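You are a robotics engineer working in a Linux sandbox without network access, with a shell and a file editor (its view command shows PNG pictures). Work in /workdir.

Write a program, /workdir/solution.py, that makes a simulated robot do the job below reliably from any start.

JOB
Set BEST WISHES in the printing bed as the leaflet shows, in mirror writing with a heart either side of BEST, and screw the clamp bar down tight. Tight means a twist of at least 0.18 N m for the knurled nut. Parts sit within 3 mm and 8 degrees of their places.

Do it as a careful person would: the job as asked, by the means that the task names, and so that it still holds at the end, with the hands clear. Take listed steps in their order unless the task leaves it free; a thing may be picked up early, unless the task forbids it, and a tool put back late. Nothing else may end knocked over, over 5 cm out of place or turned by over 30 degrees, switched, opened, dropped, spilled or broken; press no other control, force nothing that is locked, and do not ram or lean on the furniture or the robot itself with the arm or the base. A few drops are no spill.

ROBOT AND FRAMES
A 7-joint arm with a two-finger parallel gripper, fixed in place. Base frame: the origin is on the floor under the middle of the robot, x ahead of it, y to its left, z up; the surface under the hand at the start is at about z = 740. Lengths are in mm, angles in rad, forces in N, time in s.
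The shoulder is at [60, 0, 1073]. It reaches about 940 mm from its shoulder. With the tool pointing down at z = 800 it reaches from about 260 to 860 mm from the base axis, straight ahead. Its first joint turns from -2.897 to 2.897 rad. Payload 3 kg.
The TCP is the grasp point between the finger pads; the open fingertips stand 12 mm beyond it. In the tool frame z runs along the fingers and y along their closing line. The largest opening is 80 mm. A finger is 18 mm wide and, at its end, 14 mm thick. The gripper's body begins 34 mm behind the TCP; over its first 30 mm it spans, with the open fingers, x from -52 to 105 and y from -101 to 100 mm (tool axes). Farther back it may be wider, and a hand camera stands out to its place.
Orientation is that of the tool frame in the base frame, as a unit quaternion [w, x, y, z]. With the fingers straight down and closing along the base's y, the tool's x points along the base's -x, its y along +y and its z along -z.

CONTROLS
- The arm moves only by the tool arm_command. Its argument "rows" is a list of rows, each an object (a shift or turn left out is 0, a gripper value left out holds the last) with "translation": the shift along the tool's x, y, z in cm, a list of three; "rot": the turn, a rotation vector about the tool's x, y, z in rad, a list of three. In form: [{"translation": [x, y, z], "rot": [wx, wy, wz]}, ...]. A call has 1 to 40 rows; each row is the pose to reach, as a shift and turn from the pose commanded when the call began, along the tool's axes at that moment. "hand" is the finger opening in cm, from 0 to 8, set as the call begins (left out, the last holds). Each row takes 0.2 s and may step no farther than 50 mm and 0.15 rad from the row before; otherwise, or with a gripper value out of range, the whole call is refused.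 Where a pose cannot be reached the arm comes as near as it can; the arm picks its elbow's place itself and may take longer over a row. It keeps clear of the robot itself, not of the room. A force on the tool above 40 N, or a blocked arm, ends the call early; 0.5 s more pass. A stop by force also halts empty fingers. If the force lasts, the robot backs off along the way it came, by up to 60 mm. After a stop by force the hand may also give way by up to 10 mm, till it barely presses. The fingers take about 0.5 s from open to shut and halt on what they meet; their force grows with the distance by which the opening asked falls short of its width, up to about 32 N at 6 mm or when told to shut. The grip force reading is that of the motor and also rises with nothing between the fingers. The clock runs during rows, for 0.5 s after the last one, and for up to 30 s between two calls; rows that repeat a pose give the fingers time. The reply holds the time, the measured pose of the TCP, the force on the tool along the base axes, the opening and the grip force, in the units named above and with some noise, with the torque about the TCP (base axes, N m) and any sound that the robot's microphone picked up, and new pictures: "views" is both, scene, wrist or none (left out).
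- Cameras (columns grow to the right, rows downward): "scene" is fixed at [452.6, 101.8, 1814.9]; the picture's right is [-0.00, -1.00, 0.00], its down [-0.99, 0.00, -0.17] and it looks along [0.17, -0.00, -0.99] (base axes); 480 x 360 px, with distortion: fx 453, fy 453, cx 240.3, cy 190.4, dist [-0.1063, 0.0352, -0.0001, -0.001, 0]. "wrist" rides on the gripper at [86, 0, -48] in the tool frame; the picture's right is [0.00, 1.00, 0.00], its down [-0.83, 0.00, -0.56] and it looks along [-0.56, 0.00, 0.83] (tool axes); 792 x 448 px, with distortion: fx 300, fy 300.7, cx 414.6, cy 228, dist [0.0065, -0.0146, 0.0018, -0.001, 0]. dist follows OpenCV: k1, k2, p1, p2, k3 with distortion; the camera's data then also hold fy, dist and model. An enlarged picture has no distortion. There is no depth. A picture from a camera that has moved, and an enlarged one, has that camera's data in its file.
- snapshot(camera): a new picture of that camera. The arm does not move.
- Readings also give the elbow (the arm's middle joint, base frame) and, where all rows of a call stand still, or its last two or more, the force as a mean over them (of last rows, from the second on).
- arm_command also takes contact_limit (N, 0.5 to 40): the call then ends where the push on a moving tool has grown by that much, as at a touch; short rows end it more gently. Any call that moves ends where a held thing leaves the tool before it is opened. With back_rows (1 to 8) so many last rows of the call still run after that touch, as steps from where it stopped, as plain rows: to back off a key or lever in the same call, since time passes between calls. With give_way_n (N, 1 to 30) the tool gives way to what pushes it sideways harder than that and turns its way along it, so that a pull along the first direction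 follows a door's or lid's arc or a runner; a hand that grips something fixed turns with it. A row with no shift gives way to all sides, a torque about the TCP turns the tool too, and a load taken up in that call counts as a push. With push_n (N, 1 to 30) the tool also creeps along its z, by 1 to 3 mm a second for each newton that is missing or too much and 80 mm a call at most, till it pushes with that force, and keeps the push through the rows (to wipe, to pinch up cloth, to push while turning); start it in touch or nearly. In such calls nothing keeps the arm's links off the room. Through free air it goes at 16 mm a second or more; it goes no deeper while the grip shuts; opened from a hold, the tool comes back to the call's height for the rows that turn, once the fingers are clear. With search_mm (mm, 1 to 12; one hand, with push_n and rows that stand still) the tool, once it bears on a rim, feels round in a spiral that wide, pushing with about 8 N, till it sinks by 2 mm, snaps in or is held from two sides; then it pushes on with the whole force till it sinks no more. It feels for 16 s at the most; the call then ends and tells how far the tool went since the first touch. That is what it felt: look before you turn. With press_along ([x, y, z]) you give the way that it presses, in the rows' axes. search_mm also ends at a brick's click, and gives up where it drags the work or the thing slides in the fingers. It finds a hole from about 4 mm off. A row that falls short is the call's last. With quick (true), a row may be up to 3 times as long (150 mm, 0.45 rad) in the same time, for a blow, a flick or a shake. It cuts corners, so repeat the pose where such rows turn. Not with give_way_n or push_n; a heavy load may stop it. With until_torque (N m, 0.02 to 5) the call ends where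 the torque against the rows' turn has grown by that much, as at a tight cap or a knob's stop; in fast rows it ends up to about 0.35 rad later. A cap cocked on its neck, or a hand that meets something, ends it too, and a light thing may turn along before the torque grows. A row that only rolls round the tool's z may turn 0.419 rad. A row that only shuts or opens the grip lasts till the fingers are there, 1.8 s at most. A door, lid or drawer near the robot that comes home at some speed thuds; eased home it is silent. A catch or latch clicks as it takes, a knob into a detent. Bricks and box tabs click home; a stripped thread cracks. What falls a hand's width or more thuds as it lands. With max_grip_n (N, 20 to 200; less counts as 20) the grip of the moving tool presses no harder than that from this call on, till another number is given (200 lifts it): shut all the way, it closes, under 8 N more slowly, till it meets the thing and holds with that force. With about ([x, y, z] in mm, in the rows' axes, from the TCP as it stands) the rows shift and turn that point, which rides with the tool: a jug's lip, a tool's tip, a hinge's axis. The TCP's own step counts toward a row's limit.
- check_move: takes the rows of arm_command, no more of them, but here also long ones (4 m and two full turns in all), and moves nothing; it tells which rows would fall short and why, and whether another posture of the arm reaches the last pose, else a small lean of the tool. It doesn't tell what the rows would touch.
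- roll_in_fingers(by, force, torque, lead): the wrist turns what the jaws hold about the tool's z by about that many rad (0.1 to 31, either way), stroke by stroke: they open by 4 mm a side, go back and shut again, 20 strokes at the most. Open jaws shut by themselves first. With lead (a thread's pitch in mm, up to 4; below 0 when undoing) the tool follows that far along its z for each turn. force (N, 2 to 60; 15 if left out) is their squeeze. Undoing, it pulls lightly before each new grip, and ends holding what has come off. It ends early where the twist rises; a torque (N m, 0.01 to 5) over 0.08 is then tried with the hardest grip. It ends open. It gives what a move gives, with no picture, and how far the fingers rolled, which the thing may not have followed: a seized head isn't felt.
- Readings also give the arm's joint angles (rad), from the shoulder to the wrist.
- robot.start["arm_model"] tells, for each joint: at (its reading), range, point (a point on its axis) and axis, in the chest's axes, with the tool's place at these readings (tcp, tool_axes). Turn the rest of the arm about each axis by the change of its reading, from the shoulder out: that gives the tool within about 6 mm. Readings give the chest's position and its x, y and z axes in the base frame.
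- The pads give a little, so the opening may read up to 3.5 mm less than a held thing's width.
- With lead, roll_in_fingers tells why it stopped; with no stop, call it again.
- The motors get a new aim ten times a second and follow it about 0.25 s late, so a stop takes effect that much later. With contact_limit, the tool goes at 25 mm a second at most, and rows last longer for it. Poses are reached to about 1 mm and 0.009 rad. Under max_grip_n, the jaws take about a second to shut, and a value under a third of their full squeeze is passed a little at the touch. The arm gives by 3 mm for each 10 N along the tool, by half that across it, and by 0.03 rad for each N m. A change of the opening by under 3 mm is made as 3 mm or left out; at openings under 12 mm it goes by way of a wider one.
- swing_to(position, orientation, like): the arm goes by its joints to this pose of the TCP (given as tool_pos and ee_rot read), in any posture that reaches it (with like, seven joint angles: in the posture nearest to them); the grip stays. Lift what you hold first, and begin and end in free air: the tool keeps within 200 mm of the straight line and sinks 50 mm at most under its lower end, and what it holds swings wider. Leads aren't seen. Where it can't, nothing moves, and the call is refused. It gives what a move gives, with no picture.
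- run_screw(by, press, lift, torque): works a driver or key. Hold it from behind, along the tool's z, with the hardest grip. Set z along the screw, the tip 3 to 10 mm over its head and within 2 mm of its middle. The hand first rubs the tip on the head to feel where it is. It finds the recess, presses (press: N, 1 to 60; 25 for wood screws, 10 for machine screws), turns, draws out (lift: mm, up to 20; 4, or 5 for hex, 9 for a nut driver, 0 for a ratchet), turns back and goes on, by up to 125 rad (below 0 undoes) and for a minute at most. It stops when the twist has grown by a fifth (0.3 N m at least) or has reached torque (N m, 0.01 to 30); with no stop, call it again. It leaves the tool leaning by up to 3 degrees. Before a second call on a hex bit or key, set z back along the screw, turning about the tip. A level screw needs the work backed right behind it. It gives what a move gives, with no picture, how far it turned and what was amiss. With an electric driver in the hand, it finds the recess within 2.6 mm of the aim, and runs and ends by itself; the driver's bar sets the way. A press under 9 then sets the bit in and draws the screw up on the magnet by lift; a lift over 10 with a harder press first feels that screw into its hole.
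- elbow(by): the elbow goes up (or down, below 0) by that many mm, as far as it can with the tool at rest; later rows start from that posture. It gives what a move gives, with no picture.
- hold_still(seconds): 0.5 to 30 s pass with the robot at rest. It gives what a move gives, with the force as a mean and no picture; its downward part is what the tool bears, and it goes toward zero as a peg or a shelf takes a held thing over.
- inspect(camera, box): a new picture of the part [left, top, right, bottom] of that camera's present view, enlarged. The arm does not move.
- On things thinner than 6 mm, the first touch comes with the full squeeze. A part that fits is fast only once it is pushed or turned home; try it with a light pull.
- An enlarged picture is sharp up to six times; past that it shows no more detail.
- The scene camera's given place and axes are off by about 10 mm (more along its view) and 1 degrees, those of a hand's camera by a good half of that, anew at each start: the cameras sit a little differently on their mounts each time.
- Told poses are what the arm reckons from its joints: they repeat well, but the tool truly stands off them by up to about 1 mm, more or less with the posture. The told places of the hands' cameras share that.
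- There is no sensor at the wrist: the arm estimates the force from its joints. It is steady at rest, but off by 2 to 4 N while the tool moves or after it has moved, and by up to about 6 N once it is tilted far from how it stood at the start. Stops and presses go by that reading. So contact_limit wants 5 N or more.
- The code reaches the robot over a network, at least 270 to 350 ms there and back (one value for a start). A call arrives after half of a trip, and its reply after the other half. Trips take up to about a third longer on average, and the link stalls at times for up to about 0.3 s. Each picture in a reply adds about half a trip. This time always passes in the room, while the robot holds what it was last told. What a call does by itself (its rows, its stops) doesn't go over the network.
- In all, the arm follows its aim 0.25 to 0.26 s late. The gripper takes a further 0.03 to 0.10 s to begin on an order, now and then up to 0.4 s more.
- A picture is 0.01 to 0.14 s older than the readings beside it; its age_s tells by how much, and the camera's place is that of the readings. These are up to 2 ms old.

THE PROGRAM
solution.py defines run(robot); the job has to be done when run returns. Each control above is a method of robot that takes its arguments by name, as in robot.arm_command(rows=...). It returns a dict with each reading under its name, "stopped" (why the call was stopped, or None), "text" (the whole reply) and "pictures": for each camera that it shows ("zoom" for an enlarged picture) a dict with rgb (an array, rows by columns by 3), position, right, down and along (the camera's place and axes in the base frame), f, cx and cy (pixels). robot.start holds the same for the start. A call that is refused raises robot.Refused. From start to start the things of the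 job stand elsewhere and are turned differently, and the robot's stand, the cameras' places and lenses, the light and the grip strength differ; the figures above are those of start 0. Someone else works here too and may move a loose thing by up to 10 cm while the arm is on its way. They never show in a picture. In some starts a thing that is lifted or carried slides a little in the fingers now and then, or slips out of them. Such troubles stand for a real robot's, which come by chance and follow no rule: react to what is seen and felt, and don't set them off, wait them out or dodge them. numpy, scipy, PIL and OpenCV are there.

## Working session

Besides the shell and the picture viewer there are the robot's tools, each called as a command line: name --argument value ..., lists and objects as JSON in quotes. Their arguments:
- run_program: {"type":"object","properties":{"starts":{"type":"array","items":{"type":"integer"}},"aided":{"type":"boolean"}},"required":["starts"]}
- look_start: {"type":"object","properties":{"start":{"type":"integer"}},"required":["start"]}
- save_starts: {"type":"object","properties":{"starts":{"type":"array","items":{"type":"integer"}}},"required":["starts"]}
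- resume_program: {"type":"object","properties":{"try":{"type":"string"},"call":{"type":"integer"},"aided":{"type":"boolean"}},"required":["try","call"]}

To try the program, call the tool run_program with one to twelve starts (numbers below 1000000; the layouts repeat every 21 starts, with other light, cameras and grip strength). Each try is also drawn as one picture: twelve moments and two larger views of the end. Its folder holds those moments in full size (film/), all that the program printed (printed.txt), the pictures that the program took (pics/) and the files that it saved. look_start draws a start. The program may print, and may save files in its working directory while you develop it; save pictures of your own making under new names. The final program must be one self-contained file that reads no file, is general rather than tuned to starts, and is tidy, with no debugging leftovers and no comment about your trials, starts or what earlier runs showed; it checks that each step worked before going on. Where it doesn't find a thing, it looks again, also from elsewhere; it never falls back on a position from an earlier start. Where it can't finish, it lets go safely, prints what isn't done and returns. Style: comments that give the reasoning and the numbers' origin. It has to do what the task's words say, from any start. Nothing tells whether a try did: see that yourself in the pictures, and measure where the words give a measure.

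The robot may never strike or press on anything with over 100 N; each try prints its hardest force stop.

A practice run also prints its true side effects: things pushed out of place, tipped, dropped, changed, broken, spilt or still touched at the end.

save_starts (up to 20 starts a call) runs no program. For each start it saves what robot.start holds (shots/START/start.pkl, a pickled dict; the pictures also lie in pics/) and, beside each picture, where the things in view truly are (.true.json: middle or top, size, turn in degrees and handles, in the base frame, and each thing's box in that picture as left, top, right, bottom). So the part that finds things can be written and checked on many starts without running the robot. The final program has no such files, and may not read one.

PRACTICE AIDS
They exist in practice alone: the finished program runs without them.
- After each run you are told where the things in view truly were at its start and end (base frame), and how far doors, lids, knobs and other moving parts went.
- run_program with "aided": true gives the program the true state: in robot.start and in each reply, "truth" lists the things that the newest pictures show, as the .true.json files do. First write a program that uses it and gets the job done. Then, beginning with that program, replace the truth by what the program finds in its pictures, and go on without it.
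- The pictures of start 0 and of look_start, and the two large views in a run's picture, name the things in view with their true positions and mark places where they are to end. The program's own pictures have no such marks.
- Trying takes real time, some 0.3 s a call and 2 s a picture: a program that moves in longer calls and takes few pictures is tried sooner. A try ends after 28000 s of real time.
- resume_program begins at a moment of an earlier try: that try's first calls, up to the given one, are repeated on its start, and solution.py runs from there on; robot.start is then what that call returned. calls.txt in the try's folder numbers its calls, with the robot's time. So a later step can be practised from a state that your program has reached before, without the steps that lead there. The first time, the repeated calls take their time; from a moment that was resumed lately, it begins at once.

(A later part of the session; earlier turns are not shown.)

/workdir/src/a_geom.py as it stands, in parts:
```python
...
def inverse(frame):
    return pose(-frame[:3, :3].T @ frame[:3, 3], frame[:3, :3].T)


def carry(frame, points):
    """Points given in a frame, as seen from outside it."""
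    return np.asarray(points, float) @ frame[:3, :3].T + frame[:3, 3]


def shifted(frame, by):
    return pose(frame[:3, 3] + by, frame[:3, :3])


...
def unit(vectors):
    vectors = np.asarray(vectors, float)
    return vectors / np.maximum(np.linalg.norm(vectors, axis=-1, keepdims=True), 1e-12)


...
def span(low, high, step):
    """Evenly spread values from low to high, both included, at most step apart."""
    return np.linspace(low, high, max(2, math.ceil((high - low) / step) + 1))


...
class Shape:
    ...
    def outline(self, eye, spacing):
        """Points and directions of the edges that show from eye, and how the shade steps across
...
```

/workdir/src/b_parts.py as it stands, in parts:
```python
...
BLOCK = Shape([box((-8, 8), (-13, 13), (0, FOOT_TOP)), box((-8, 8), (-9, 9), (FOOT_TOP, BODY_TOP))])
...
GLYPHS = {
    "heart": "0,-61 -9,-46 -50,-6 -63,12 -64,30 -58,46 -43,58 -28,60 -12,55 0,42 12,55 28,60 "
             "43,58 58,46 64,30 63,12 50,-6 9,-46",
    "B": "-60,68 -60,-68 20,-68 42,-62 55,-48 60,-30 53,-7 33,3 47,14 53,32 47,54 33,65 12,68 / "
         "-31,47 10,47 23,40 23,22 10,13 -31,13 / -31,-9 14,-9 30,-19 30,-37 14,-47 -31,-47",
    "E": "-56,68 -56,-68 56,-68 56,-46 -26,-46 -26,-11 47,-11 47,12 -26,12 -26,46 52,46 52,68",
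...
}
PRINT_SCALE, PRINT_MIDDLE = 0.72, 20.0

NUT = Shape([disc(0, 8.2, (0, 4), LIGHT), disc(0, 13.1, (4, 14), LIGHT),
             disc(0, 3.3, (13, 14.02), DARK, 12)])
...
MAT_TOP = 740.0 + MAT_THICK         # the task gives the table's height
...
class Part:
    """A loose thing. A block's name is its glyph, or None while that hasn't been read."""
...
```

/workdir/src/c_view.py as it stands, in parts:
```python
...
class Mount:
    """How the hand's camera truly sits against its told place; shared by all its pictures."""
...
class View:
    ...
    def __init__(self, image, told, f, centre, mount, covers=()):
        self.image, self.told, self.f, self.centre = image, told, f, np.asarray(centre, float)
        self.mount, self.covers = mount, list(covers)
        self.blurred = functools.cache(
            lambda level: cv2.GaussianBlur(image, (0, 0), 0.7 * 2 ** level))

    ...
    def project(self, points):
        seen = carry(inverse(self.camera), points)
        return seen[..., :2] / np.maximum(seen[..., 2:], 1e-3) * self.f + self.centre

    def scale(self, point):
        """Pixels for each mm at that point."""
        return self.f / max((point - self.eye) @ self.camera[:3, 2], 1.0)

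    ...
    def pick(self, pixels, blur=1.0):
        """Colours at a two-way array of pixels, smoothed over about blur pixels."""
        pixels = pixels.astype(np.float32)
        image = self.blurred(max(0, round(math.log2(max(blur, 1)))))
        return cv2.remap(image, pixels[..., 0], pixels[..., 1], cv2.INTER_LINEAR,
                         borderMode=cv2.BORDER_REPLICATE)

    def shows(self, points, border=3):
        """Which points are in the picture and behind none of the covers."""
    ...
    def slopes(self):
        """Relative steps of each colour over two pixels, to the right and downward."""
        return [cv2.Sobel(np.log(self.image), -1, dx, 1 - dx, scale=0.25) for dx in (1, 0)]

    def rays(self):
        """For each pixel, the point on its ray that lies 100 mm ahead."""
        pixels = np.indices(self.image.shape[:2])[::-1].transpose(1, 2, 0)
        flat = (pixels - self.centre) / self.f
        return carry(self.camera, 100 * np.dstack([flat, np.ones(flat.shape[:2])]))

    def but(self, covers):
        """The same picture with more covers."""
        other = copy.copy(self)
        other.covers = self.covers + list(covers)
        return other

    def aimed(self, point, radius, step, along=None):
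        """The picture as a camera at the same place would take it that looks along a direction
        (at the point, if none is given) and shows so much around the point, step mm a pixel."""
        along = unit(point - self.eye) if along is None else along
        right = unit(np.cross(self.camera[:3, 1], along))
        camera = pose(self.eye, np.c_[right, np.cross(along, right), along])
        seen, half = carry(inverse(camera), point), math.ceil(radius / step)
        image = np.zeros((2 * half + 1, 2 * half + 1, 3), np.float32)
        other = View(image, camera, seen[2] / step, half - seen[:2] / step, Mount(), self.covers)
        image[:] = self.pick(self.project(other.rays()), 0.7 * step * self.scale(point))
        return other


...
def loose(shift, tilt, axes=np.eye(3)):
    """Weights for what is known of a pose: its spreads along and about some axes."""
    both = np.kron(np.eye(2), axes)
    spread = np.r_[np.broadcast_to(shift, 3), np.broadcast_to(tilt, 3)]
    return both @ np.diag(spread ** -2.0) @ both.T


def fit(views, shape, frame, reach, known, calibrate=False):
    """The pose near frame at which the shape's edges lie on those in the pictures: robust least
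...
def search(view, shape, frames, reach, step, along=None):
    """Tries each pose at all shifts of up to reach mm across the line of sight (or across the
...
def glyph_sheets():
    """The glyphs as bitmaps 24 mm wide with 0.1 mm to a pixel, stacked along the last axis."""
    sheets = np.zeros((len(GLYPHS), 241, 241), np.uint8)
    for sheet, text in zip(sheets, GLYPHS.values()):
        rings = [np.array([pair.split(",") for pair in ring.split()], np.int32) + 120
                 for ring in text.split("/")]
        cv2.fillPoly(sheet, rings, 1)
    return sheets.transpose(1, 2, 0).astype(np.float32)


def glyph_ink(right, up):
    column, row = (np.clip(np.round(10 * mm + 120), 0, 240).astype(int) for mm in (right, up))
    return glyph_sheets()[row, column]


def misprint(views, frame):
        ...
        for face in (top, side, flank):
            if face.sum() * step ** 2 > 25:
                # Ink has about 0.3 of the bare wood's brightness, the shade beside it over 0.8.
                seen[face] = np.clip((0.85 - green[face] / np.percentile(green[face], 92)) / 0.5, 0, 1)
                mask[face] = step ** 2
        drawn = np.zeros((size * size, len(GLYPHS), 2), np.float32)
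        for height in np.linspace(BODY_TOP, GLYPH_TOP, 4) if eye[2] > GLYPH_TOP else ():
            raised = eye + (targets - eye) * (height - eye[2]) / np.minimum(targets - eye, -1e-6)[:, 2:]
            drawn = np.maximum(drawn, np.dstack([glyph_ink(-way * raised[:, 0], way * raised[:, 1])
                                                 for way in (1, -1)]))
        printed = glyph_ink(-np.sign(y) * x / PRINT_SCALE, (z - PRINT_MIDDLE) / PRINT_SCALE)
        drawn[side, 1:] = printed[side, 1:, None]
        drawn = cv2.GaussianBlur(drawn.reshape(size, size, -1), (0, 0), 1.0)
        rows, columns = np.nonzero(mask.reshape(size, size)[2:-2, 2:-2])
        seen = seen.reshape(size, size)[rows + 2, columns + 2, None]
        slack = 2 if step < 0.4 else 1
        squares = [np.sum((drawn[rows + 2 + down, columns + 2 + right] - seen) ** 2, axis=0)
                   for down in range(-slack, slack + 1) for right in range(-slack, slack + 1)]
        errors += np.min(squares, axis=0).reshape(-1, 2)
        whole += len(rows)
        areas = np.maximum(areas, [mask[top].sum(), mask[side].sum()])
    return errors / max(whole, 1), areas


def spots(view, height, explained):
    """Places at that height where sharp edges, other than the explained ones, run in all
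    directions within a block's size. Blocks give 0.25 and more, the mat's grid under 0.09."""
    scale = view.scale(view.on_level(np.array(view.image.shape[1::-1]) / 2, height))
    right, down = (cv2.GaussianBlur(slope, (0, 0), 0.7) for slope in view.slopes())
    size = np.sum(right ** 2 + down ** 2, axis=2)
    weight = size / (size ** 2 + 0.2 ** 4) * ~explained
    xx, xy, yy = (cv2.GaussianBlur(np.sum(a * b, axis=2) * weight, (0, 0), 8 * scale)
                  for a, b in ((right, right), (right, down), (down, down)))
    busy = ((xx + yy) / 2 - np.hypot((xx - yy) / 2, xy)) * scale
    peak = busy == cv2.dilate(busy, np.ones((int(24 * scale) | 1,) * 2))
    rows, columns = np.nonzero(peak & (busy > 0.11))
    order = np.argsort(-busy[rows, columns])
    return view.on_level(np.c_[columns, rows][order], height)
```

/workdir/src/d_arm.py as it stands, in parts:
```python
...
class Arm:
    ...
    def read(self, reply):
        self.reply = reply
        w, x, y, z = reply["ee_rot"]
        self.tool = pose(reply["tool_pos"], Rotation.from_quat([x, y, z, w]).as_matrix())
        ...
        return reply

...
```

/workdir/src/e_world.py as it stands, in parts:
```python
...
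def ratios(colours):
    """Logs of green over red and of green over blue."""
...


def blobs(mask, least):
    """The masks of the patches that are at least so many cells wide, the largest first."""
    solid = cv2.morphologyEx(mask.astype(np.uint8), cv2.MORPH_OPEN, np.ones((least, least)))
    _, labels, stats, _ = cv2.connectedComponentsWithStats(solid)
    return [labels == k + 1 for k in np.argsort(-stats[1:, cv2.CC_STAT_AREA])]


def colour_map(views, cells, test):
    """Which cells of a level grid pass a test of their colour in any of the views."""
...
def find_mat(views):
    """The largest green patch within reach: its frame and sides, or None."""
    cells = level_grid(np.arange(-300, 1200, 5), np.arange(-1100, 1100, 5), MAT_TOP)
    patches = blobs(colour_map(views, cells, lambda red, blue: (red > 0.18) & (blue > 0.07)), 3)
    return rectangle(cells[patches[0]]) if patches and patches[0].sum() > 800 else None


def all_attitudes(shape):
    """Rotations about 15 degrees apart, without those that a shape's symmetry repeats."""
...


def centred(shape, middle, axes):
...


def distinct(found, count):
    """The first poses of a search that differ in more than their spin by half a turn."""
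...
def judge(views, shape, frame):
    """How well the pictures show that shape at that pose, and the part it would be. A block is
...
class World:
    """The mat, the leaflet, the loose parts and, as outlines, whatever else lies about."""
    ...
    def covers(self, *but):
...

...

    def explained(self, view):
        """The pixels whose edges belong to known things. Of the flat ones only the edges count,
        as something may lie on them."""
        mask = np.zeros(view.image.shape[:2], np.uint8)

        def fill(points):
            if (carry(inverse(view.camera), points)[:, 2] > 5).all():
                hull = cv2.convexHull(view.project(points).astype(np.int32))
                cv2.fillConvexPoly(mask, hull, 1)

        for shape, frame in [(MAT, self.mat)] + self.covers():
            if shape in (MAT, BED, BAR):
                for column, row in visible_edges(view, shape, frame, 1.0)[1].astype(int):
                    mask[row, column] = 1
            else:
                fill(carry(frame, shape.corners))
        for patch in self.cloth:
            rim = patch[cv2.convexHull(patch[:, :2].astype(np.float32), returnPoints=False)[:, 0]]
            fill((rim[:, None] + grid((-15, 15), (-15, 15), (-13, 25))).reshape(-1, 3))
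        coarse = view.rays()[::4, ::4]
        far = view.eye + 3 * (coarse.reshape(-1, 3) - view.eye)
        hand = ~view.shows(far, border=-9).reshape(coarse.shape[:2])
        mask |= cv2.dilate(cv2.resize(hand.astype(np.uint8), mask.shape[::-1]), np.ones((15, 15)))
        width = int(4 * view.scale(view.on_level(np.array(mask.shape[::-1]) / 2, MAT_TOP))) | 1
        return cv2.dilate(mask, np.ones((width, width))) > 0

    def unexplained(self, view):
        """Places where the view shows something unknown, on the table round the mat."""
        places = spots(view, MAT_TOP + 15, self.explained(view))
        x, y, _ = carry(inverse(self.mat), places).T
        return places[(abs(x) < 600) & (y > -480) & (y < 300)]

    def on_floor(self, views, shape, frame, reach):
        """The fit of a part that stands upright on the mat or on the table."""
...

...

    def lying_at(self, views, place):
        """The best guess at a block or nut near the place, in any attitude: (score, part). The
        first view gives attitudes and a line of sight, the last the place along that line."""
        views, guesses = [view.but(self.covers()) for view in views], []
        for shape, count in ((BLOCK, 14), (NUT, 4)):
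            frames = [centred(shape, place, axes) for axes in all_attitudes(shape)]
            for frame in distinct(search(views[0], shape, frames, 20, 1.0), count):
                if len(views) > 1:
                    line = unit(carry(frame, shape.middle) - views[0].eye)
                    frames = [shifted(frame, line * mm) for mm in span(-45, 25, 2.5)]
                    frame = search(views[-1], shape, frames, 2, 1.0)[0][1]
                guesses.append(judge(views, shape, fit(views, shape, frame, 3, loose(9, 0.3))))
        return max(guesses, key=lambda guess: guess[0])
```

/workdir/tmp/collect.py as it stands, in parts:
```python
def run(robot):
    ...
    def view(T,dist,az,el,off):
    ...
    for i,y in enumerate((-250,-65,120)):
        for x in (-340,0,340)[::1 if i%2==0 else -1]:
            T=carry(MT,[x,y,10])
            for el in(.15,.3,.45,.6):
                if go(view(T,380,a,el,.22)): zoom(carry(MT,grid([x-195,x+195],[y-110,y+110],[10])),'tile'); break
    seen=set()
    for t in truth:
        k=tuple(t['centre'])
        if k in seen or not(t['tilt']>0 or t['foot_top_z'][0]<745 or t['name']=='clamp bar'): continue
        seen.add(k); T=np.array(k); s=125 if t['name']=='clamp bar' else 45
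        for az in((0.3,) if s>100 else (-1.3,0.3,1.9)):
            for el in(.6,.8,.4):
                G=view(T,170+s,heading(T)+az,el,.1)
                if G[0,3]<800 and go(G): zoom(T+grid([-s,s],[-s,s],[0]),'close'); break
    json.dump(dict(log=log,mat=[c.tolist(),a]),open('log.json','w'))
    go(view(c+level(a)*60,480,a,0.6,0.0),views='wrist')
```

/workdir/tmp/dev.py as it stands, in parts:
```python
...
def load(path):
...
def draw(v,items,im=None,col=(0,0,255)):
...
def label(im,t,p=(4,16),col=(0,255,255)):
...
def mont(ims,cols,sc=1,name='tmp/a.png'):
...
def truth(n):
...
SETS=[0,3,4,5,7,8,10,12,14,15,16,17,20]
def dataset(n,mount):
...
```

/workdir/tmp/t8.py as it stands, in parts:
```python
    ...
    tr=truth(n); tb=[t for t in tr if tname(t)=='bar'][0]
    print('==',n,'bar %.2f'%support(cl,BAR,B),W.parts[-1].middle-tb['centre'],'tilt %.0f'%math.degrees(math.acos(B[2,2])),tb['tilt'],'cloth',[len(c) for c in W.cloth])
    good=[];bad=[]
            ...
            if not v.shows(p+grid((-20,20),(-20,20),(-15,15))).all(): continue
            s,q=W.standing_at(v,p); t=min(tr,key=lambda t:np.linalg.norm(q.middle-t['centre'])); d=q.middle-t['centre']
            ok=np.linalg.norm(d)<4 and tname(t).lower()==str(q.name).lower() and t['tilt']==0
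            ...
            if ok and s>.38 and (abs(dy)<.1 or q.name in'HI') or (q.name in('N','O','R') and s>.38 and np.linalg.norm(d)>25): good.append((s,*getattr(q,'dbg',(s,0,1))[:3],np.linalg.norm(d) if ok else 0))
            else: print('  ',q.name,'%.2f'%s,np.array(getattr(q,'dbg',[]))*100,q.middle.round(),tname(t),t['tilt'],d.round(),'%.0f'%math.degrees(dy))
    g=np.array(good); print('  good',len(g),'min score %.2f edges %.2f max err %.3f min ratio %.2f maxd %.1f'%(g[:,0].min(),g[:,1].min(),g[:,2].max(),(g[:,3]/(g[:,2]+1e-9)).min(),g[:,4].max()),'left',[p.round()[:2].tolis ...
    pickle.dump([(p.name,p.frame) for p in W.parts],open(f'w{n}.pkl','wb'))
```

View /workdir/tmp/a.png

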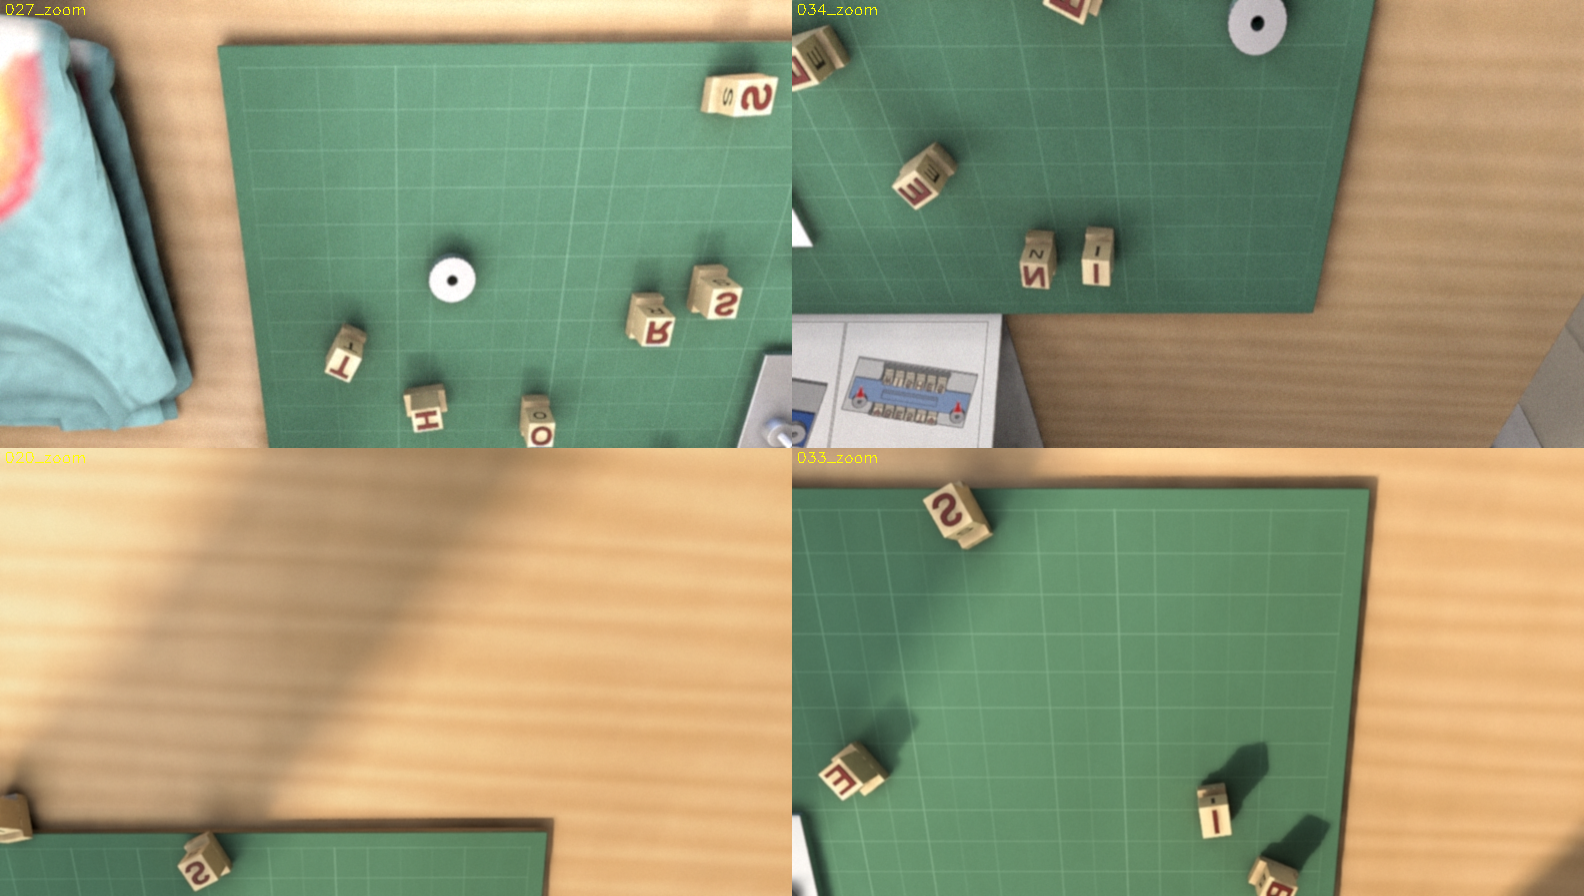

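```bash
cd /workdir && python3 - <<'E'
s=open('src/c_view.py').read()
a=s.index("        drawn = cv2.GaussianBlur(drawn.reshape"); b=s.index("        errors += np.min")
s=s[:a]+'''        rows, columns = np.nonzero(mask.reshape(size, size)[2:-2, 2:-2])
        seen = seen.reshape(size, size)[rows + 2, columns + 2, None]
        slack, squares = range(-2, 3) if step < 0.4 else range(-1, 2), []
        for blur in (1.0, 2.0):     # the cameras differ in sharpness
            soft = cv2.GaussianBlur(drawn.reshape(size, size, -1), (0, 0), blur)
            squares += [np.sum((soft[rows + 2 + down, columns + 2 + right] - seen) ** 2, axis=0)
                        for down in slack for right in slack]
'''+s[b:]
open('src/c_view.py','w').write(s)
s=open('src/e_world.py').read()
s=s.replace('''def blobs(mask''','''def green(over_red, over_blue):
    """The mat's colour in any light: its logs are 0.30 to 0.46 and 0.13 to 0.28."""
    return (over_red > 0.18) & (over_blue > 0.07)


def blobs(mask''')
s=s.replace("colour_map(views, cells, lambda red, blue: (red > 0.18) & (blue > 0.07))","colour_map(views, cells, green)")
s=s.replace('''        return cv2.dilate(mask, np.ones((width, width))) > 0
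''','''        bare = cv2.erode(green(*ratios(view.blurred(0))).astype(np.uint8), np.ones((7, 7)))
        return (cv2.dilate(mask, np.ones((width, width))) | bare) > 0
''')
s=s.replace('''        as something may lie on them."""''','''        as something may lie on them. Edges amid green are shadows on the mat."""''')
open('src/e_world.py','w').write(s)
s=open('tmp/t8.py').read()
s=s.replace("            s,q=W.standing_at","            if any(np.linalg.norm(q.middle-p)<20 for q in W.parts[2:]): continue\n            s,q=W.standing_at").replace("[]))*100","[]))*[100,100,100,100,1,1][:len(getattr(q,'dbg',[]))]")
open('tmp/t8.py','w').write(s)
E
cd tmp && python3 t8.py 5 16 20 0 10 15 && cat > t9.py <<'E'
from dev import *
cal=pickle.load(open('cal.pkl','rb')); ims=[]
def tname(t): return t['name'].replace('letter ','').replace(' block','').replace('knurled ','').replace('clamp ','')
for n in SETS:
    m=Mount(); m.shift=cal[n][1]; D=dataset(n,m); W=World(cal[n][2]); W.parts=[Part(*p) for p in pickle.load(open(f'w{n}.pkl','rb'))]
    for t in truth(n):
        if 'block' not in t['name'] or not(t['tilt']>0 or t['foot_top_z'][0]<745): continue
        c=np.array(t['centre']); W.parts=[p for p in W.parts if np.linalg.norm(p.middle-c)>12]
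        vs=[v for v in D['close'] if np.linalg.norm(v.project(c)-(396,224))<150 and np.linalg.norm(v.eye-c)<240]
        for k in range(len(vs)):
            use=[vs[k],vs[(k+1)%len(vs)]][:len(vs)]; t0=time.time()
            s,q=W.lying_at(use,c+(5,-6,6))
            print(n,tname(t),t['tilt'],'|',q.name,'%.2f'%s,np.array(getattr(q,'dbg',[0]*6))*[100,100,100,100,1,1],q.middle-c,'tilt %.0f'%math.degrees(math.acos(q.frame[2,2])),'%.1fs'%(time.time()-t0))
            if k==0: ims.append(label(draw(use[0],[(q.shape,q.frame)])[60:400,220:570].copy(),f'{n} {q.name}'))
mont(ims,6,.9)
E
python3 t9.py
```

```text
== 5 bar 0.69 [-1.43  0.12  0.66] tilt 0 0 cloth [729]
  good 15 min score 0.40 edges 0.48 max err 0.039 min ratio 1.62 maxd 2.5 left [[584.0, 278.0], [438.0, 444.0], [589.0, 297.0], [579.0, 282.0], [428.0, 419.0], [589.0, 283.0]] 3s
== 16 bar 0.69 [ 0.1  -0.54  0.16] tilt 4 4 cloth [631]
   nut 0.15 [] [486. 466. 755.] i 0 [-165.   62.   -9.] 0
   nut 0.18 [] [470. 160. 747.] w 24 [ -2.   2. -12.] 0
  good 16 min score 0.41 edges 0.49 max err 0.028 min ratio 1.83 maxd 2.4 left [[459.0, 170.0], [480.0, 472.0], [466.0, 156.0], [486.0, 150.0], [470.0, 159.0], [488.0, 472.0]] 3s
== 20 bar 0.74 [0.99 0.6  0.12] tilt 1 0 cloth [625]
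   nut 0.16 [] [ 843. -120.  747.] h 90 [-2.  4. -1.] 0
  good 16 min score 0.48 edges 0.52 max err 0.034 min ratio 2.29 maxd 2.8 left [[837.0, -127.0], [830.0, -131.0], [854.0, -127.0]] 3s
== 0 bar 0.66 [ 0.08 -0.4  -1.21] tilt 7 6 cloth [688]
  good 16 min score 0.45 edges 0.51 max err 0.030 min ratio 1.82 maxd 2.0 left [[854.0, 358.0], [856.0, 349.0]] 3s
== 10 bar 0.63 [-0.15 -0.29 -0.18] tilt 1 0 cloth [666]
   nut 0.23 [] [478.  -8. 747.] w 22 [  4.  -3. -12.] 0
  good 16 min score 0.50 edges 0.54 max err 0.027 min ratio 2.44 maxd 2.7 left [[463.0, 0.0], [462.0, -17.0], [473.0, -5.0], [713.0, 199.0], [692.0, 215.0]] 3s
== 15 bar 0.66 [-0.33 -1.54  0.3 ] tilt 10 10 cloth [635]
   nut 0.25 [] [ 533. -140.  747.] s 23 [ -1.   3. -12.] 0
   nut 0.32 [] [797.  73. 755.] printing bed 0 [ 29. -28.  -8.] 0
  good 16 min score 0.43 edges 0.52 max err 0.031 min ratio 1.60 maxd 2.2 left [[531.0, -146.0], [532.0, -145.0], [803.0, 87.0]] 3s
3 t 22 | None 0.55 [55.37  0.    0.    0.    0.    0.  ] [ 2.14  3.57 -3.76] tilt 116 1.5s
4 w 90 | None 0.66 [ 70.39   1.57   2.07   0.4  133.74 144.9 ] [1.16 1.34 0.07] tilt 90 2.1s
4 w 90 | None 0.62 [ 68.92   2.2    2.69   0.39 133.38 143.64] [0.61 0.93 0.1 ] tilt 90 2.1s
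4 w 90 | None 0.54 [ 63.56   3.06   3.32   0.     0.   144.36] [1.07 1.17 0.1 ] tilt 91 2.1s
7 s 0 | S 0.61 [ 69.28   2.8    8.48   1.49 208.89 142.92] [ 0.3  -0.17 -0.93] tilt 0 2.1s
7 s 0 | S 0.61 [ 69.8    2.9    8.59   0.86 208.98 141.66] [ 0.23 -0.17 -1.11] tilt 0 2.0s
7 s 0 | S 0.60 [ 70.39   3.61   9.18   1.76 209.34 142.74] [ 0.25 -0.32 -1.07] tilt 0 2.0s
7 w 0 | W 0.52 [ 58.71   2.25  11.3   13.09 239.31  69.3 ] [ 0.35 -0.53 -0.82] tilt 0 2.0s
7 w 0 | W 0.53 [ 60.51   2.43  10.06  10.44 239.22 114.03] [ 0.35 -0.46 -1.05] tilt 0 2.1s
7 w 0 | W 0.47 [ 55.7    2.76  11.23  11.78 238.5  113.85] [ 0.39 -0.74 -0.69] tilt 0 2.0s
8 s 90 | S 0.65 [ 67.57   0.87   2.02   0.15 124.38 143.37] [-0.21  1.08  0.04] tilt 91 2.4s
8 s 90 | S 0.63 [ 66.92   1.47   2.63   0.21 132.21 135.99] [-0.82  1.   -0.27] tilt 88 2.3s
8 s 90 | S 0.60 [ 64.99   1.54   2.5    0.     0.   140.13] [-0.42  0.61 -0.16] tilt 91 2.3s
10 w 22 | W 0.57 [ 61.01   1.18  10.67  12.1  250.29  27.09] [ 0.13 -0.4  -0.46] tilt 22 2.0s
10 w 22 | W 0.55 [ 62.49   2.38   9.97   9.72 251.19 144.63] [-0.23 -0.32 -0.05] tilt 21 2.0s
10 w 22 | W 0.57 [ 63.05   2.04   7.99   6.73 223.11 146.43] [ 0.03 -0.55 -0.09] tilt 22 2.1s
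10 s 0 | S 0.62 [ 68.35   2.01   7.15   0.67 212.4  114.12] [ 0.57 -0.48 -0.86] tilt 0 2.1s
10 s 0 | S 0.60 [ 65.31   1.89   7.52   1.39 212.31 107.91] [ 0.43 -0.53 -0.45] tilt 0 2.2s
10 s 0 | S 0.60 [ 67.47   2.34   6.97   0.88 212.76 114.03] [ 0.36 -0.26 -0.53] tilt 0 2.2s
12 w 90 | None 0.60 [ 66.4    2.16   2.49   0.57 109.35 125.19] [ 0.96 -0.9  -0.96] tilt 90 2.3s
12 w 90 | None 0.59 [ 62.94   1.44   1.8    0.56 114.39 114.3 ] [ 0.54 -0.86 -1.21] tilt 89 2.3s
12 w 90 | None 0.52 [ 59.54   2.44   2.5    0.07  42.03 125.01] [ 0.63 -1.21 -1.35] tilt 90 2.3s
15 s 23 | S 0.54 [ 59.4    1.8    6.62   1.13 253.8  135.09] [ 0.33 -0.11 -0.6 ] tilt 23 2.4s
15 s 23 | S 0.35 [ 40.64   2.01   7.08   0.91 261.36  26.1 ] [ 2.49 -3.05 -1.85] tilt 26 2.4s
15 s 23 | nut 0.32 [0 0 0 0 0 0] [ 2.71 -5.14 -3.12] tilt 61 2.3s
16 w 24 | nut 0.38 [0 0 0 0 0 0] [  5.26   1.24 -11.88] tilt 115 2.4s
16 w 24 | W 0.47 [ 54.2    2.48   9.59   9.54 258.03 136.08] [-0.15 -0.79  0.66] tilt 24 2.4s
16 w 24 | W 0.52 [ 58.47   2.23   6.8    5.49 213.3  138.51] [ 0.22 -0.89 -0.21] tilt 25 2.4s
17 s 90 | S 0.65 [ 68.07   1.12   2.42   0.08 129.33 137.25] [ 0.44 -0.66  0.36] tilt 90 2.3s
17 s 90 | None 0.59 [ 61.29   0.81   1.28   0.     0.   135.54] [ 0.47 -0.68  0.57] tilt 90 2.3s
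17 s 90 | nut 0.27 [0 0 0 0 0 0] [ 8.86 -8.22  3.57] tilt 69 2.3s
20 h 90 | None 0.61 [61.29  0.06  0.06  0.    0.    0.  ] [ 3.92  1.03 -3.13] tilt 87 1.7s
```

View /workdir/tmp/a.png

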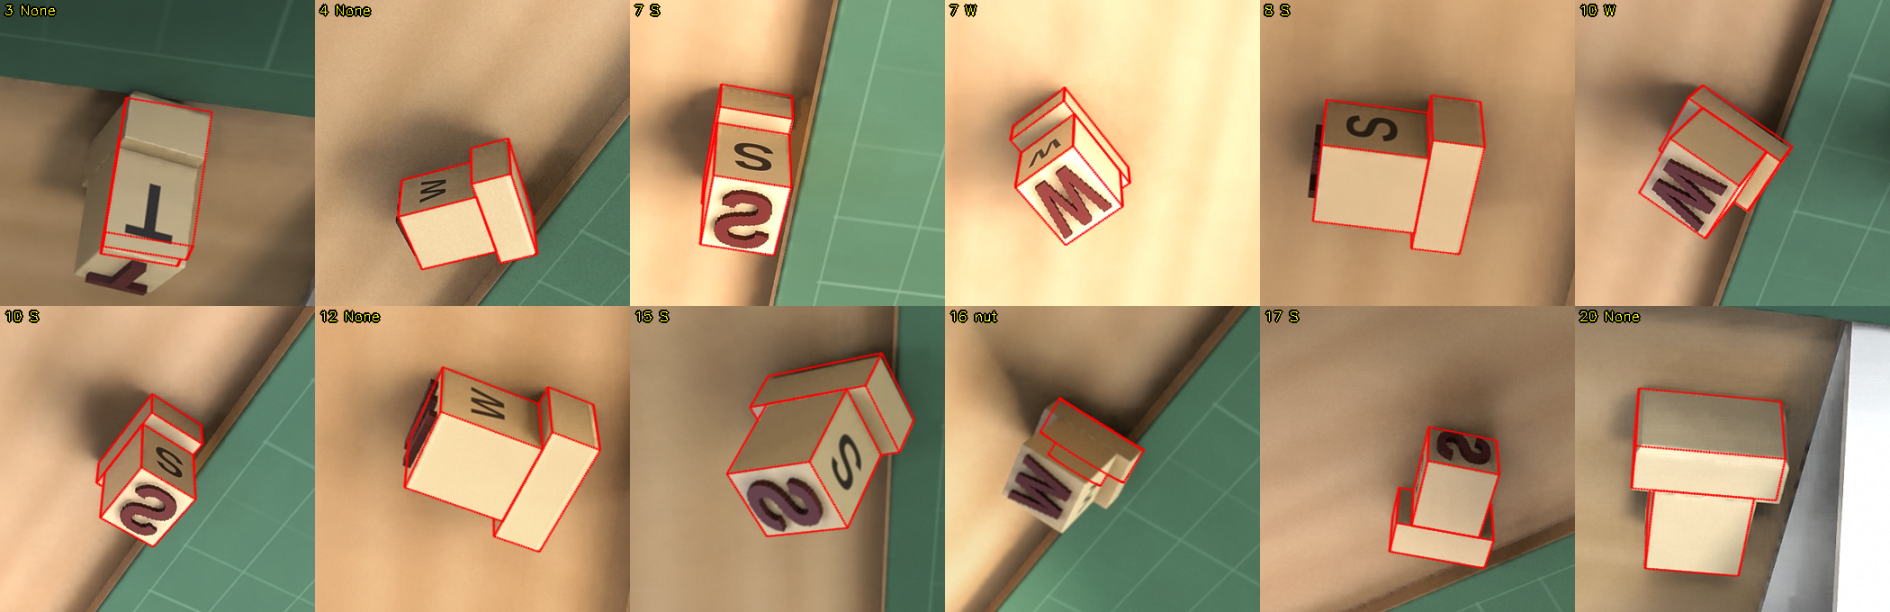

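```bash
cd /workdir/tmp && cat > t10.py <<'E'
from dev import *
cal=pickle.load(open('cal.pkl','rb')); best={}
for n in SETS:
    m=Mount(); m.shift=cal[n][1]; D=dataset(n,m); W=World(cal[n][2]); W.parts=[Part(*p) for p in pickle.load(open(f'w{n}.pkl','rb'))]
    for v in D['close']+D['bed']:
        for p in W.parts:
            if p.shape is not BLOCK or not v.shows(p.corners).all(): continue
            e=carry(inverse(p.frame),v.eye); q=v.scale(p.middle)*abs(unit(e)[1])**2
            best.setdefault(p.name,[]).append((q,v,p,W))
ims=[]
for k,(nm,l) in enumerate(sorted(best.items())):
    if nm=='heart': continue
    q,v,p,W=max(l,key=lambda e:e[0]); T=W.on_floor([v],BLOCK,p.frame,2)
    xs=np.arange(-9,9.01,.08); G=np.stack(np.meshgrid(xs,-xs),-1); s=np.sign(carry(inverse(T),v.eye)[1])
    side=v.pick(v.project(carry(T,np.dstack([-s*G[...,0],G[...,0]*0+9*s,G[...,1]+20]))))
    im=(side-12).clip(0,255).astype(np.uint8)[:,:,::-1].copy()
    ink=glyph_ink(G[...,0]/PRINT_SCALE,G[...,1]/PRINT_SCALE)[...,list(GLYPHS).index(nm)].astype(np.uint8)
    cv2.drawContours(im,cv2.findContours(ink,cv2.RETR_LIST,1)[0],-1,(0,0,255),1); ims.append(im)
mont(ims,5)
E
python3 t10.py
```

```text
(no output)
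```

View /workdir/tmp/a.png

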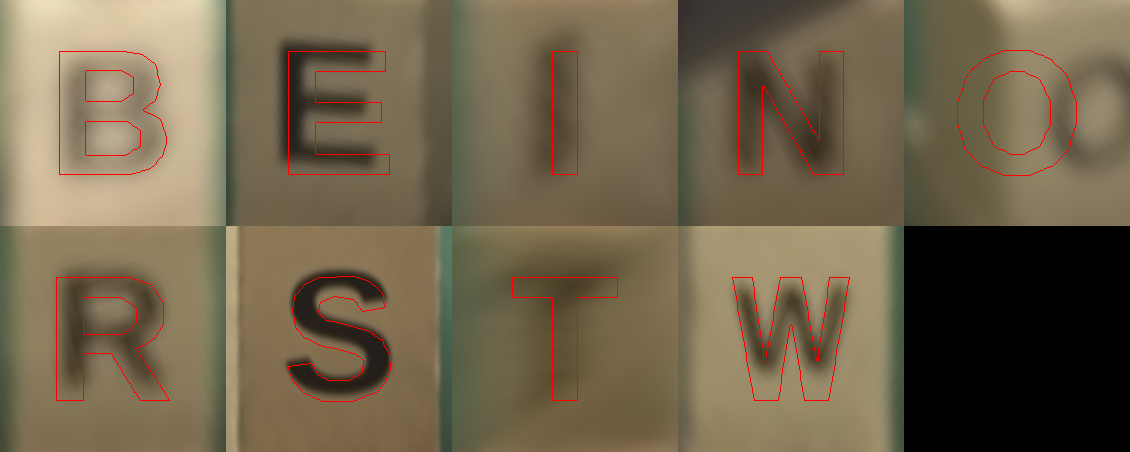

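```bash
cd /workdir && python3 - <<'E'
s=open('src/b_parts.py').read()
s=s.replace("PRINT_SCALE, PRINT_MIDDLE = 0.72, 20.0","PRINT_MIDDLE, PRINT_WIDE = 20.3, 0.72\nPRINT_HIGH = np.array([0.52 if name == \"W\" else 0.72 for name in GLYPHS])")
open('src/b_parts.py','w').write(s)
s=open('src/c_view.py').read()
s=s.replace('''    return sheets.transpose(1, 2, 0).astype(np.float32)
''','''    return sheets.astype(np.float32)
''').replace("a pixel, stacked along the last axis.","a pixel.")
s=s.replace('''def glyph_ink(right, up):
    column, row = (np.clip(np.round(10 * mm + 120), 0, 240).astype(int) for mm in (right, up))
    return glyph_sheets()[row, column]
''','''def glyph_ink(right, up):
    """Ink at these places (a row each, mm from the middle) for each glyph (a column each)."""
    column, row = (np.clip(np.round(10 * mm + 120), 0, 240).astype(int) for mm in (right, up))
    return glyph_sheets()[np.arange(len(GLYPHS)), row, column]
''')
s=s.replace("glyph_ink(-way * raised[:, 0], way * raised[:, 1])","glyph_ink(-way * raised[:, :1], way * raised[:, 1:2])")
s=s.replace('''        printed = glyph_ink(-np.sign(y) * x / PRINT_SCALE, (z - PRINT_MIDDLE) / PRINT_SCALE)
        drawn[side, 1:] = printed[side, 1:, None]
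''','''        printed = glyph_ink((-np.sign(y) * x)[side, None] / PRINT_WIDE,
                            (z[side, None] - PRINT_MIDDLE) / PRINT_HIGH)
        drawn[side, 1:] = printed[:, 1:, None]      # the hearts have no print
''')
s=s.replace('''        self.mount, self.covers = mount, list(covers)
''','''        self.mount, self.covers = mount, list(covers)
        self.heeded = np.ones(image.shape[:2], np.float32)      # 0 where edges are accounted for
''')
s=s.replace('''        return [cv2.Sobel(np.log(self.image), -1, dx, 1 - dx, scale=0.25) for dx in (1, 0)]
''','''        return [cv2.Sobel(np.log(self.image), -1, dx, 1 - dx, scale=0.25) * self.heeded[..., None]
                for dx in (1, 0)]
''')
s=s.replace('''        image[:] = self.pick(self.project(other.rays()), 0.7 * step * self.scale(point))
''','''        pixels = self.project(other.rays()).astype(np.float32)
        image[:] = self.pick(pixels, 0.7 * step * self.scale(point))
        other.heeded = cv2.remap(self.heeded, pixels[..., 0], pixels[..., 1], cv2.INTER_NEAREST)
''')
s=s.replace("def spots(view, height, explained):","def spots(view, height):").replace("sharp edges, other than the explained ones, run in all\n    directions within a block's size. Blocks","sharp edges run in all directions within a block's size.\n    Blocks").replace(" * ~explained","")
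s+='''

def spill(views, place):
    """A function that tells what share of the edges near the place lie outside a part's outline."""
    smalls = [view.aimed(place, 32, 0.8) for view in views]
    sizes = [np.sum(np.square(small.slopes()), axis=(0, 3)) for small in smalls]
    edges = [size ** 2 / (size ** 2 + 0.25 ** 4) for size in sizes]

    def share(part):
        outside = 0.0
        for small, edge in zip(smalls, edges):
            inside = np.zeros(edge.shape, np.uint8)
            cv2.fillConvexPoly(inside, cv2.convexHull(small.project(part.corners).astype(np.int32)), 1)
            outside += edge[cv2.dilate(inside, np.ones((7, 7))) == 0].sum()
        return outside / (sum(edge.sum() for edge in edges) + 1)

    return share
'''
open('src/c_view.py','w').write(s)
s=open('src/e_world.py').read()
s=s.replace('''    def explained(self, view):
        """The pixels whose edges belong to known things. Of the flat ones only the edges count,
        as something may lie on them. Edges amid green are shadows on the mat."""''','''    def beyond_known(self, view):
        """The view without the edges of known things. Of the flat ones only the edges are left
        out, as something may lie on them. Edges amid green are shadows on the mat."""''')
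s=s.replace('''        return (cv2.dilate(mask, np.ones((width, width))) | bare) > 0
''','''        view = view.but(self.covers())
        view.heeded = np.float32(1 - (cv2.dilate(mask, np.ones((width, width))) | bare))
        return view
''')
s=s.replace("spots(view, MAT_TOP + 15, self.explained(view))","spots(self.beyond_known(view), MAT_TOP + 15)")
a=s.index("    def lying_at(")
s=s[:a]+'''    def lying_at(self, views, place):
        """The best guess at a block or nut near the place, in any attitude: (score, part). Each
        view in turn gives attitudes and a line of sight, the one before it the place on that line."""
        views, guesses = [self.beyond_known(view) for view in views], []
        for (shape, count), k in itertools.product(((BLOCK, 12), (NUT, 3)), range(len(views))):
            frames = [centred(shape, place, axes) for axes in all_attitudes(shape)]
            for frame in distinct(search(views[k], shape, frames, 20, 1.3), count):
                if len(views) > 1:
                    line = unit(carry(frame, shape.middle) - views[k].eye)
                    frames = [shifted(frame, line * mm) for mm in span(-40, 25, 2.5)]
                    frame = search(views[k - 1], shape, frames, 1, 1.3)[0][1]
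                guesses.append(judge(views, shape, fit(views, shape, frame, 4, loose(9, 0.3))))
        outside = spill(views, place)
        return max(guesses, key=lambda guess: guess[0] - 0.5 * outside(guess[1]))
'''
open('src/e_world.py','w').write(s)
E
cd tmp && python3 t9.py | awk '{print}' | cut -c1-130
```

```text
3 t 22 | T 0.51 [ 60.63   3.3    6.54   5.23  98.01 232.83] [ 1.12  0.44 -1.02] tilt 18 1.6s
4 w 90 | heart 0.32 [ 42.04   3.44  10.39   0.61 143.37 245.07] [ 1.64  0.5  -1.4 ] tilt 86 4.6s
4 w 90 | heart 0.36 [ 37.91   0.8    3.16   0.     0.   140.31] [ -9.21   2.91 -12.25] tilt 140 4.5s
4 w 90 | heart 0.31 [ 39.6    2.85   4.49   0.     0.   269.55] [-5.82  9.15 -9.46] tilt 94 4.3s
7 s 0 | S 0.61 [ 69.25   2.63   8.26   1.3  208.98 142.83] [ 0.3  -0.17 -0.93] tilt 0 4.2s
7 s 0 | S 0.62 [ 69.73   2.61   8.51   1.   208.89 141.75] [ 0.23 -0.17 -1.11] tilt 0 4.1s
7 s 0 | S 0.61 [ 70.27   3.04   8.93   1.71 209.34 142.74] [ 0.25 -0.32 -1.07] tilt 0 4.2s
7 w 0 | W 0.54 [ 58.74   1.75  11.31  13.18 238.77  69.3 ] [ 0.35 -0.53 -0.83] tilt 0 4.3s
7 w 0 | W 0.55 [ 60.49   1.69  10.06  10.66 239.13 113.94] [ 0.35 -0.46 -1.05] tilt 0 4.5s
7 w 0 | W 0.50 [ 55.74   1.88  11.23  12.15 238.59 114.03] [ 0.39 -0.75 -0.68] tilt 0 4.5s
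8 s 90 | S 0.66 [ 68.29   0.78   2.03   0.13 125.37 143.01] [-0.26  1.08  0.07] tilt 90 5.4s
8 s 90 | S 0.64 [ 67.04   1.11   2.46   0.21 131.58 136.17] [-0.81  1.   -0.28] tilt 89 5.1s
8 s 90 | S 0.61 [ 64.94   1.19   2.2    0.     0.   140.13] [-0.41  0.61 -0.16] tilt 91 5.2s
10 w 22 | W 0.58 [ 60.89   1.08  10.68  12.13 250.29  27.09] [ 0.13 -0.41 -0.47] tilt 22 4.5s
10 w 22 | W 0.58 [ 62.59   1.55   9.96   9.99 251.28 144.63] [-0.23 -0.31 -0.04] tilt 21 4.8s
10 w 22 | W 0.59 [ 62.95   1.33   8.05   6.96 222.93 146.79] [ 0.04 -0.54 -0.1 ] tilt 22 4.6s
10 s 0 | S 0.63 [ 68.37   1.86   7.08   0.79 212.49 114.12] [ 0.57 -0.48 -0.86] tilt 0 4.6s
10 s 0 | S 0.60 [ 65.34   1.7    7.46   1.42 212.22 108.18] [ 0.42 -0.53 -0.46] tilt 0 4.7s
10 s 0 | S 0.61 [ 67.56   2.1    6.9    0.97 212.67 113.94] [ 0.37 -0.27 -0.54] tilt 0 4.6s
12 w 90 | W 0.62 [ 66.31   1.57   2.44   0.65 109.62 125.01] [ 0.94 -0.9  -0.96] tilt 90 4.6s
12 w 90 | W 0.61 [ 63.02   0.83   1.78   0.62 114.3  114.12] [ 0.54 -0.86 -1.21] tilt 89 4.1s
12 w 90 | W 0.55 [ 59.61   1.59   2.55   0.16  42.3  125.1 ] [ 0.6  -1.2  -1.35] tilt 90 4.1s
15 s 23 | S 0.55 [ 59.53   1.49   6.51   1.31 253.8  135.09] [ 0.32 -0.12 -0.61] tilt 23 4.2s
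15 s 23 | S 0.51 [ 53.46   0.83   7.67   1.31 252.54  26.37] [-0.13 -0.06 -0.54] tilt 22 4.0s
15 s 23 | S 0.53 [ 57.27   1.49   6.38   1.17 214.83 132.93] [ 0.27 -0.57 -0.66] tilt 22 4.0s
16 w 24 | nut 0.23 [0 0 0 0 0 0] [-12.23  -0.85   7.72] tilt 67 4.0s
16 w 24 | W 0.48 [ 53.7    1.85   9.75   9.46 258.21 136.08] [-0.13 -0.81  0.61] tilt 24 3.8s
16 w 24 | W 0.54 [ 58.44   1.5    6.82   5.59 213.12 138.69] [ 0.22 -0.89 -0.21] tilt 25 4.0s
17 s 90 | S 0.66 [ 68.27   0.83   2.21   0.07 129.33 137.16] [ 0.44 -0.67  0.4 ] tilt 90 3.8s
17 s 90 | S 0.60 [ 61.27   0.5    1.06   0.     0.   135.54] [ 0.47 -0.68  0.56] tilt 90 3.8s
17 s 90 | S 0.61 [ 63.24   0.59   1.66   0.09 133.83   0.  ] [ 0.25 -0.61  0.37] tilt 89 3.8s
20 h 90 | None 0.61 [61.19  0.06  0.06  0.    0.    0.  ] [ 3.92  1.03 -3.14] tilt 87 1.5s
```

```bash
cd /workdir/tmp && cat > t11.py <<'E'
from dev import *
cal=pickle.load(open('cal.pkl','rb')); ims=[]
for n in (4,16):
    m=Mount(); m.shift=cal[n][1]; D=dataset(n,m); W=World(cal[n][2]); W.parts=[Part(*p) for p in pickle.load(open(f'w{n}.pkl','rb'))]
    for t in truth(n):
        if 'block' not in t['name'] or not(t['tilt']>0): continue
        c=np.array(t['centre']); W.parts=[p for p in W.parts if np.linalg.norm(p.middle-c)>12]
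        vs=[v for v in D['close'] if np.linalg.norm(v.project(c)-(396,224))<150 and np.linalg.norm(v.eye-c)<240]
        for v in vs:
            b=W.beyond_known(v); s=b.aimed(c,50,1.3); g=np.linalg.norm(s.slopes(),axis=(0,3))
            r=search(b,BLOCK,[centred(BLOCK,c,a) for a in all_attitudes(BLOCK)],20,1.3); print([round(float(x[0]),2) for x in r[:200:20]])
            ims.append(np.vstack([draw(v.aimed(c,50,.33),[(BLOCK,r[0][1])])[:300,:300],cv2.resize(np.dstack([(g*500).clip(0,255).astype(np.uint8)]*3),(300,300),interpolation=0)]))
mont(ims,6)
E
python3 t11.py
```

```text
[0.52, 0.42, 0.4, 0.38, 0.37, 0.36, 0.36, 0.35, 0.35, 0.34]
[0.5, 0.44, 0.42, 0.41, 0.4, 0.39, 0.38, 0.38, 0.37, 0.37]
[0.51, 0.45, 0.43, 0.42, 0.41, 0.4, 0.4, 0.39, 0.38, 0.38]
[0.5, 0.43, 0.41, 0.4, 0.39, 0.39, 0.38, 0.38, 0.37, 0.37]
[0.46, 0.41, 0.39, 0.38, 0.37, 0.37, 0.36, 0.36, 0.35, 0.35]
[0.46, 0.4, 0.39, 0.38, 0.37, 0.37, 0.37, 0.36, 0.36, 0.36]
```

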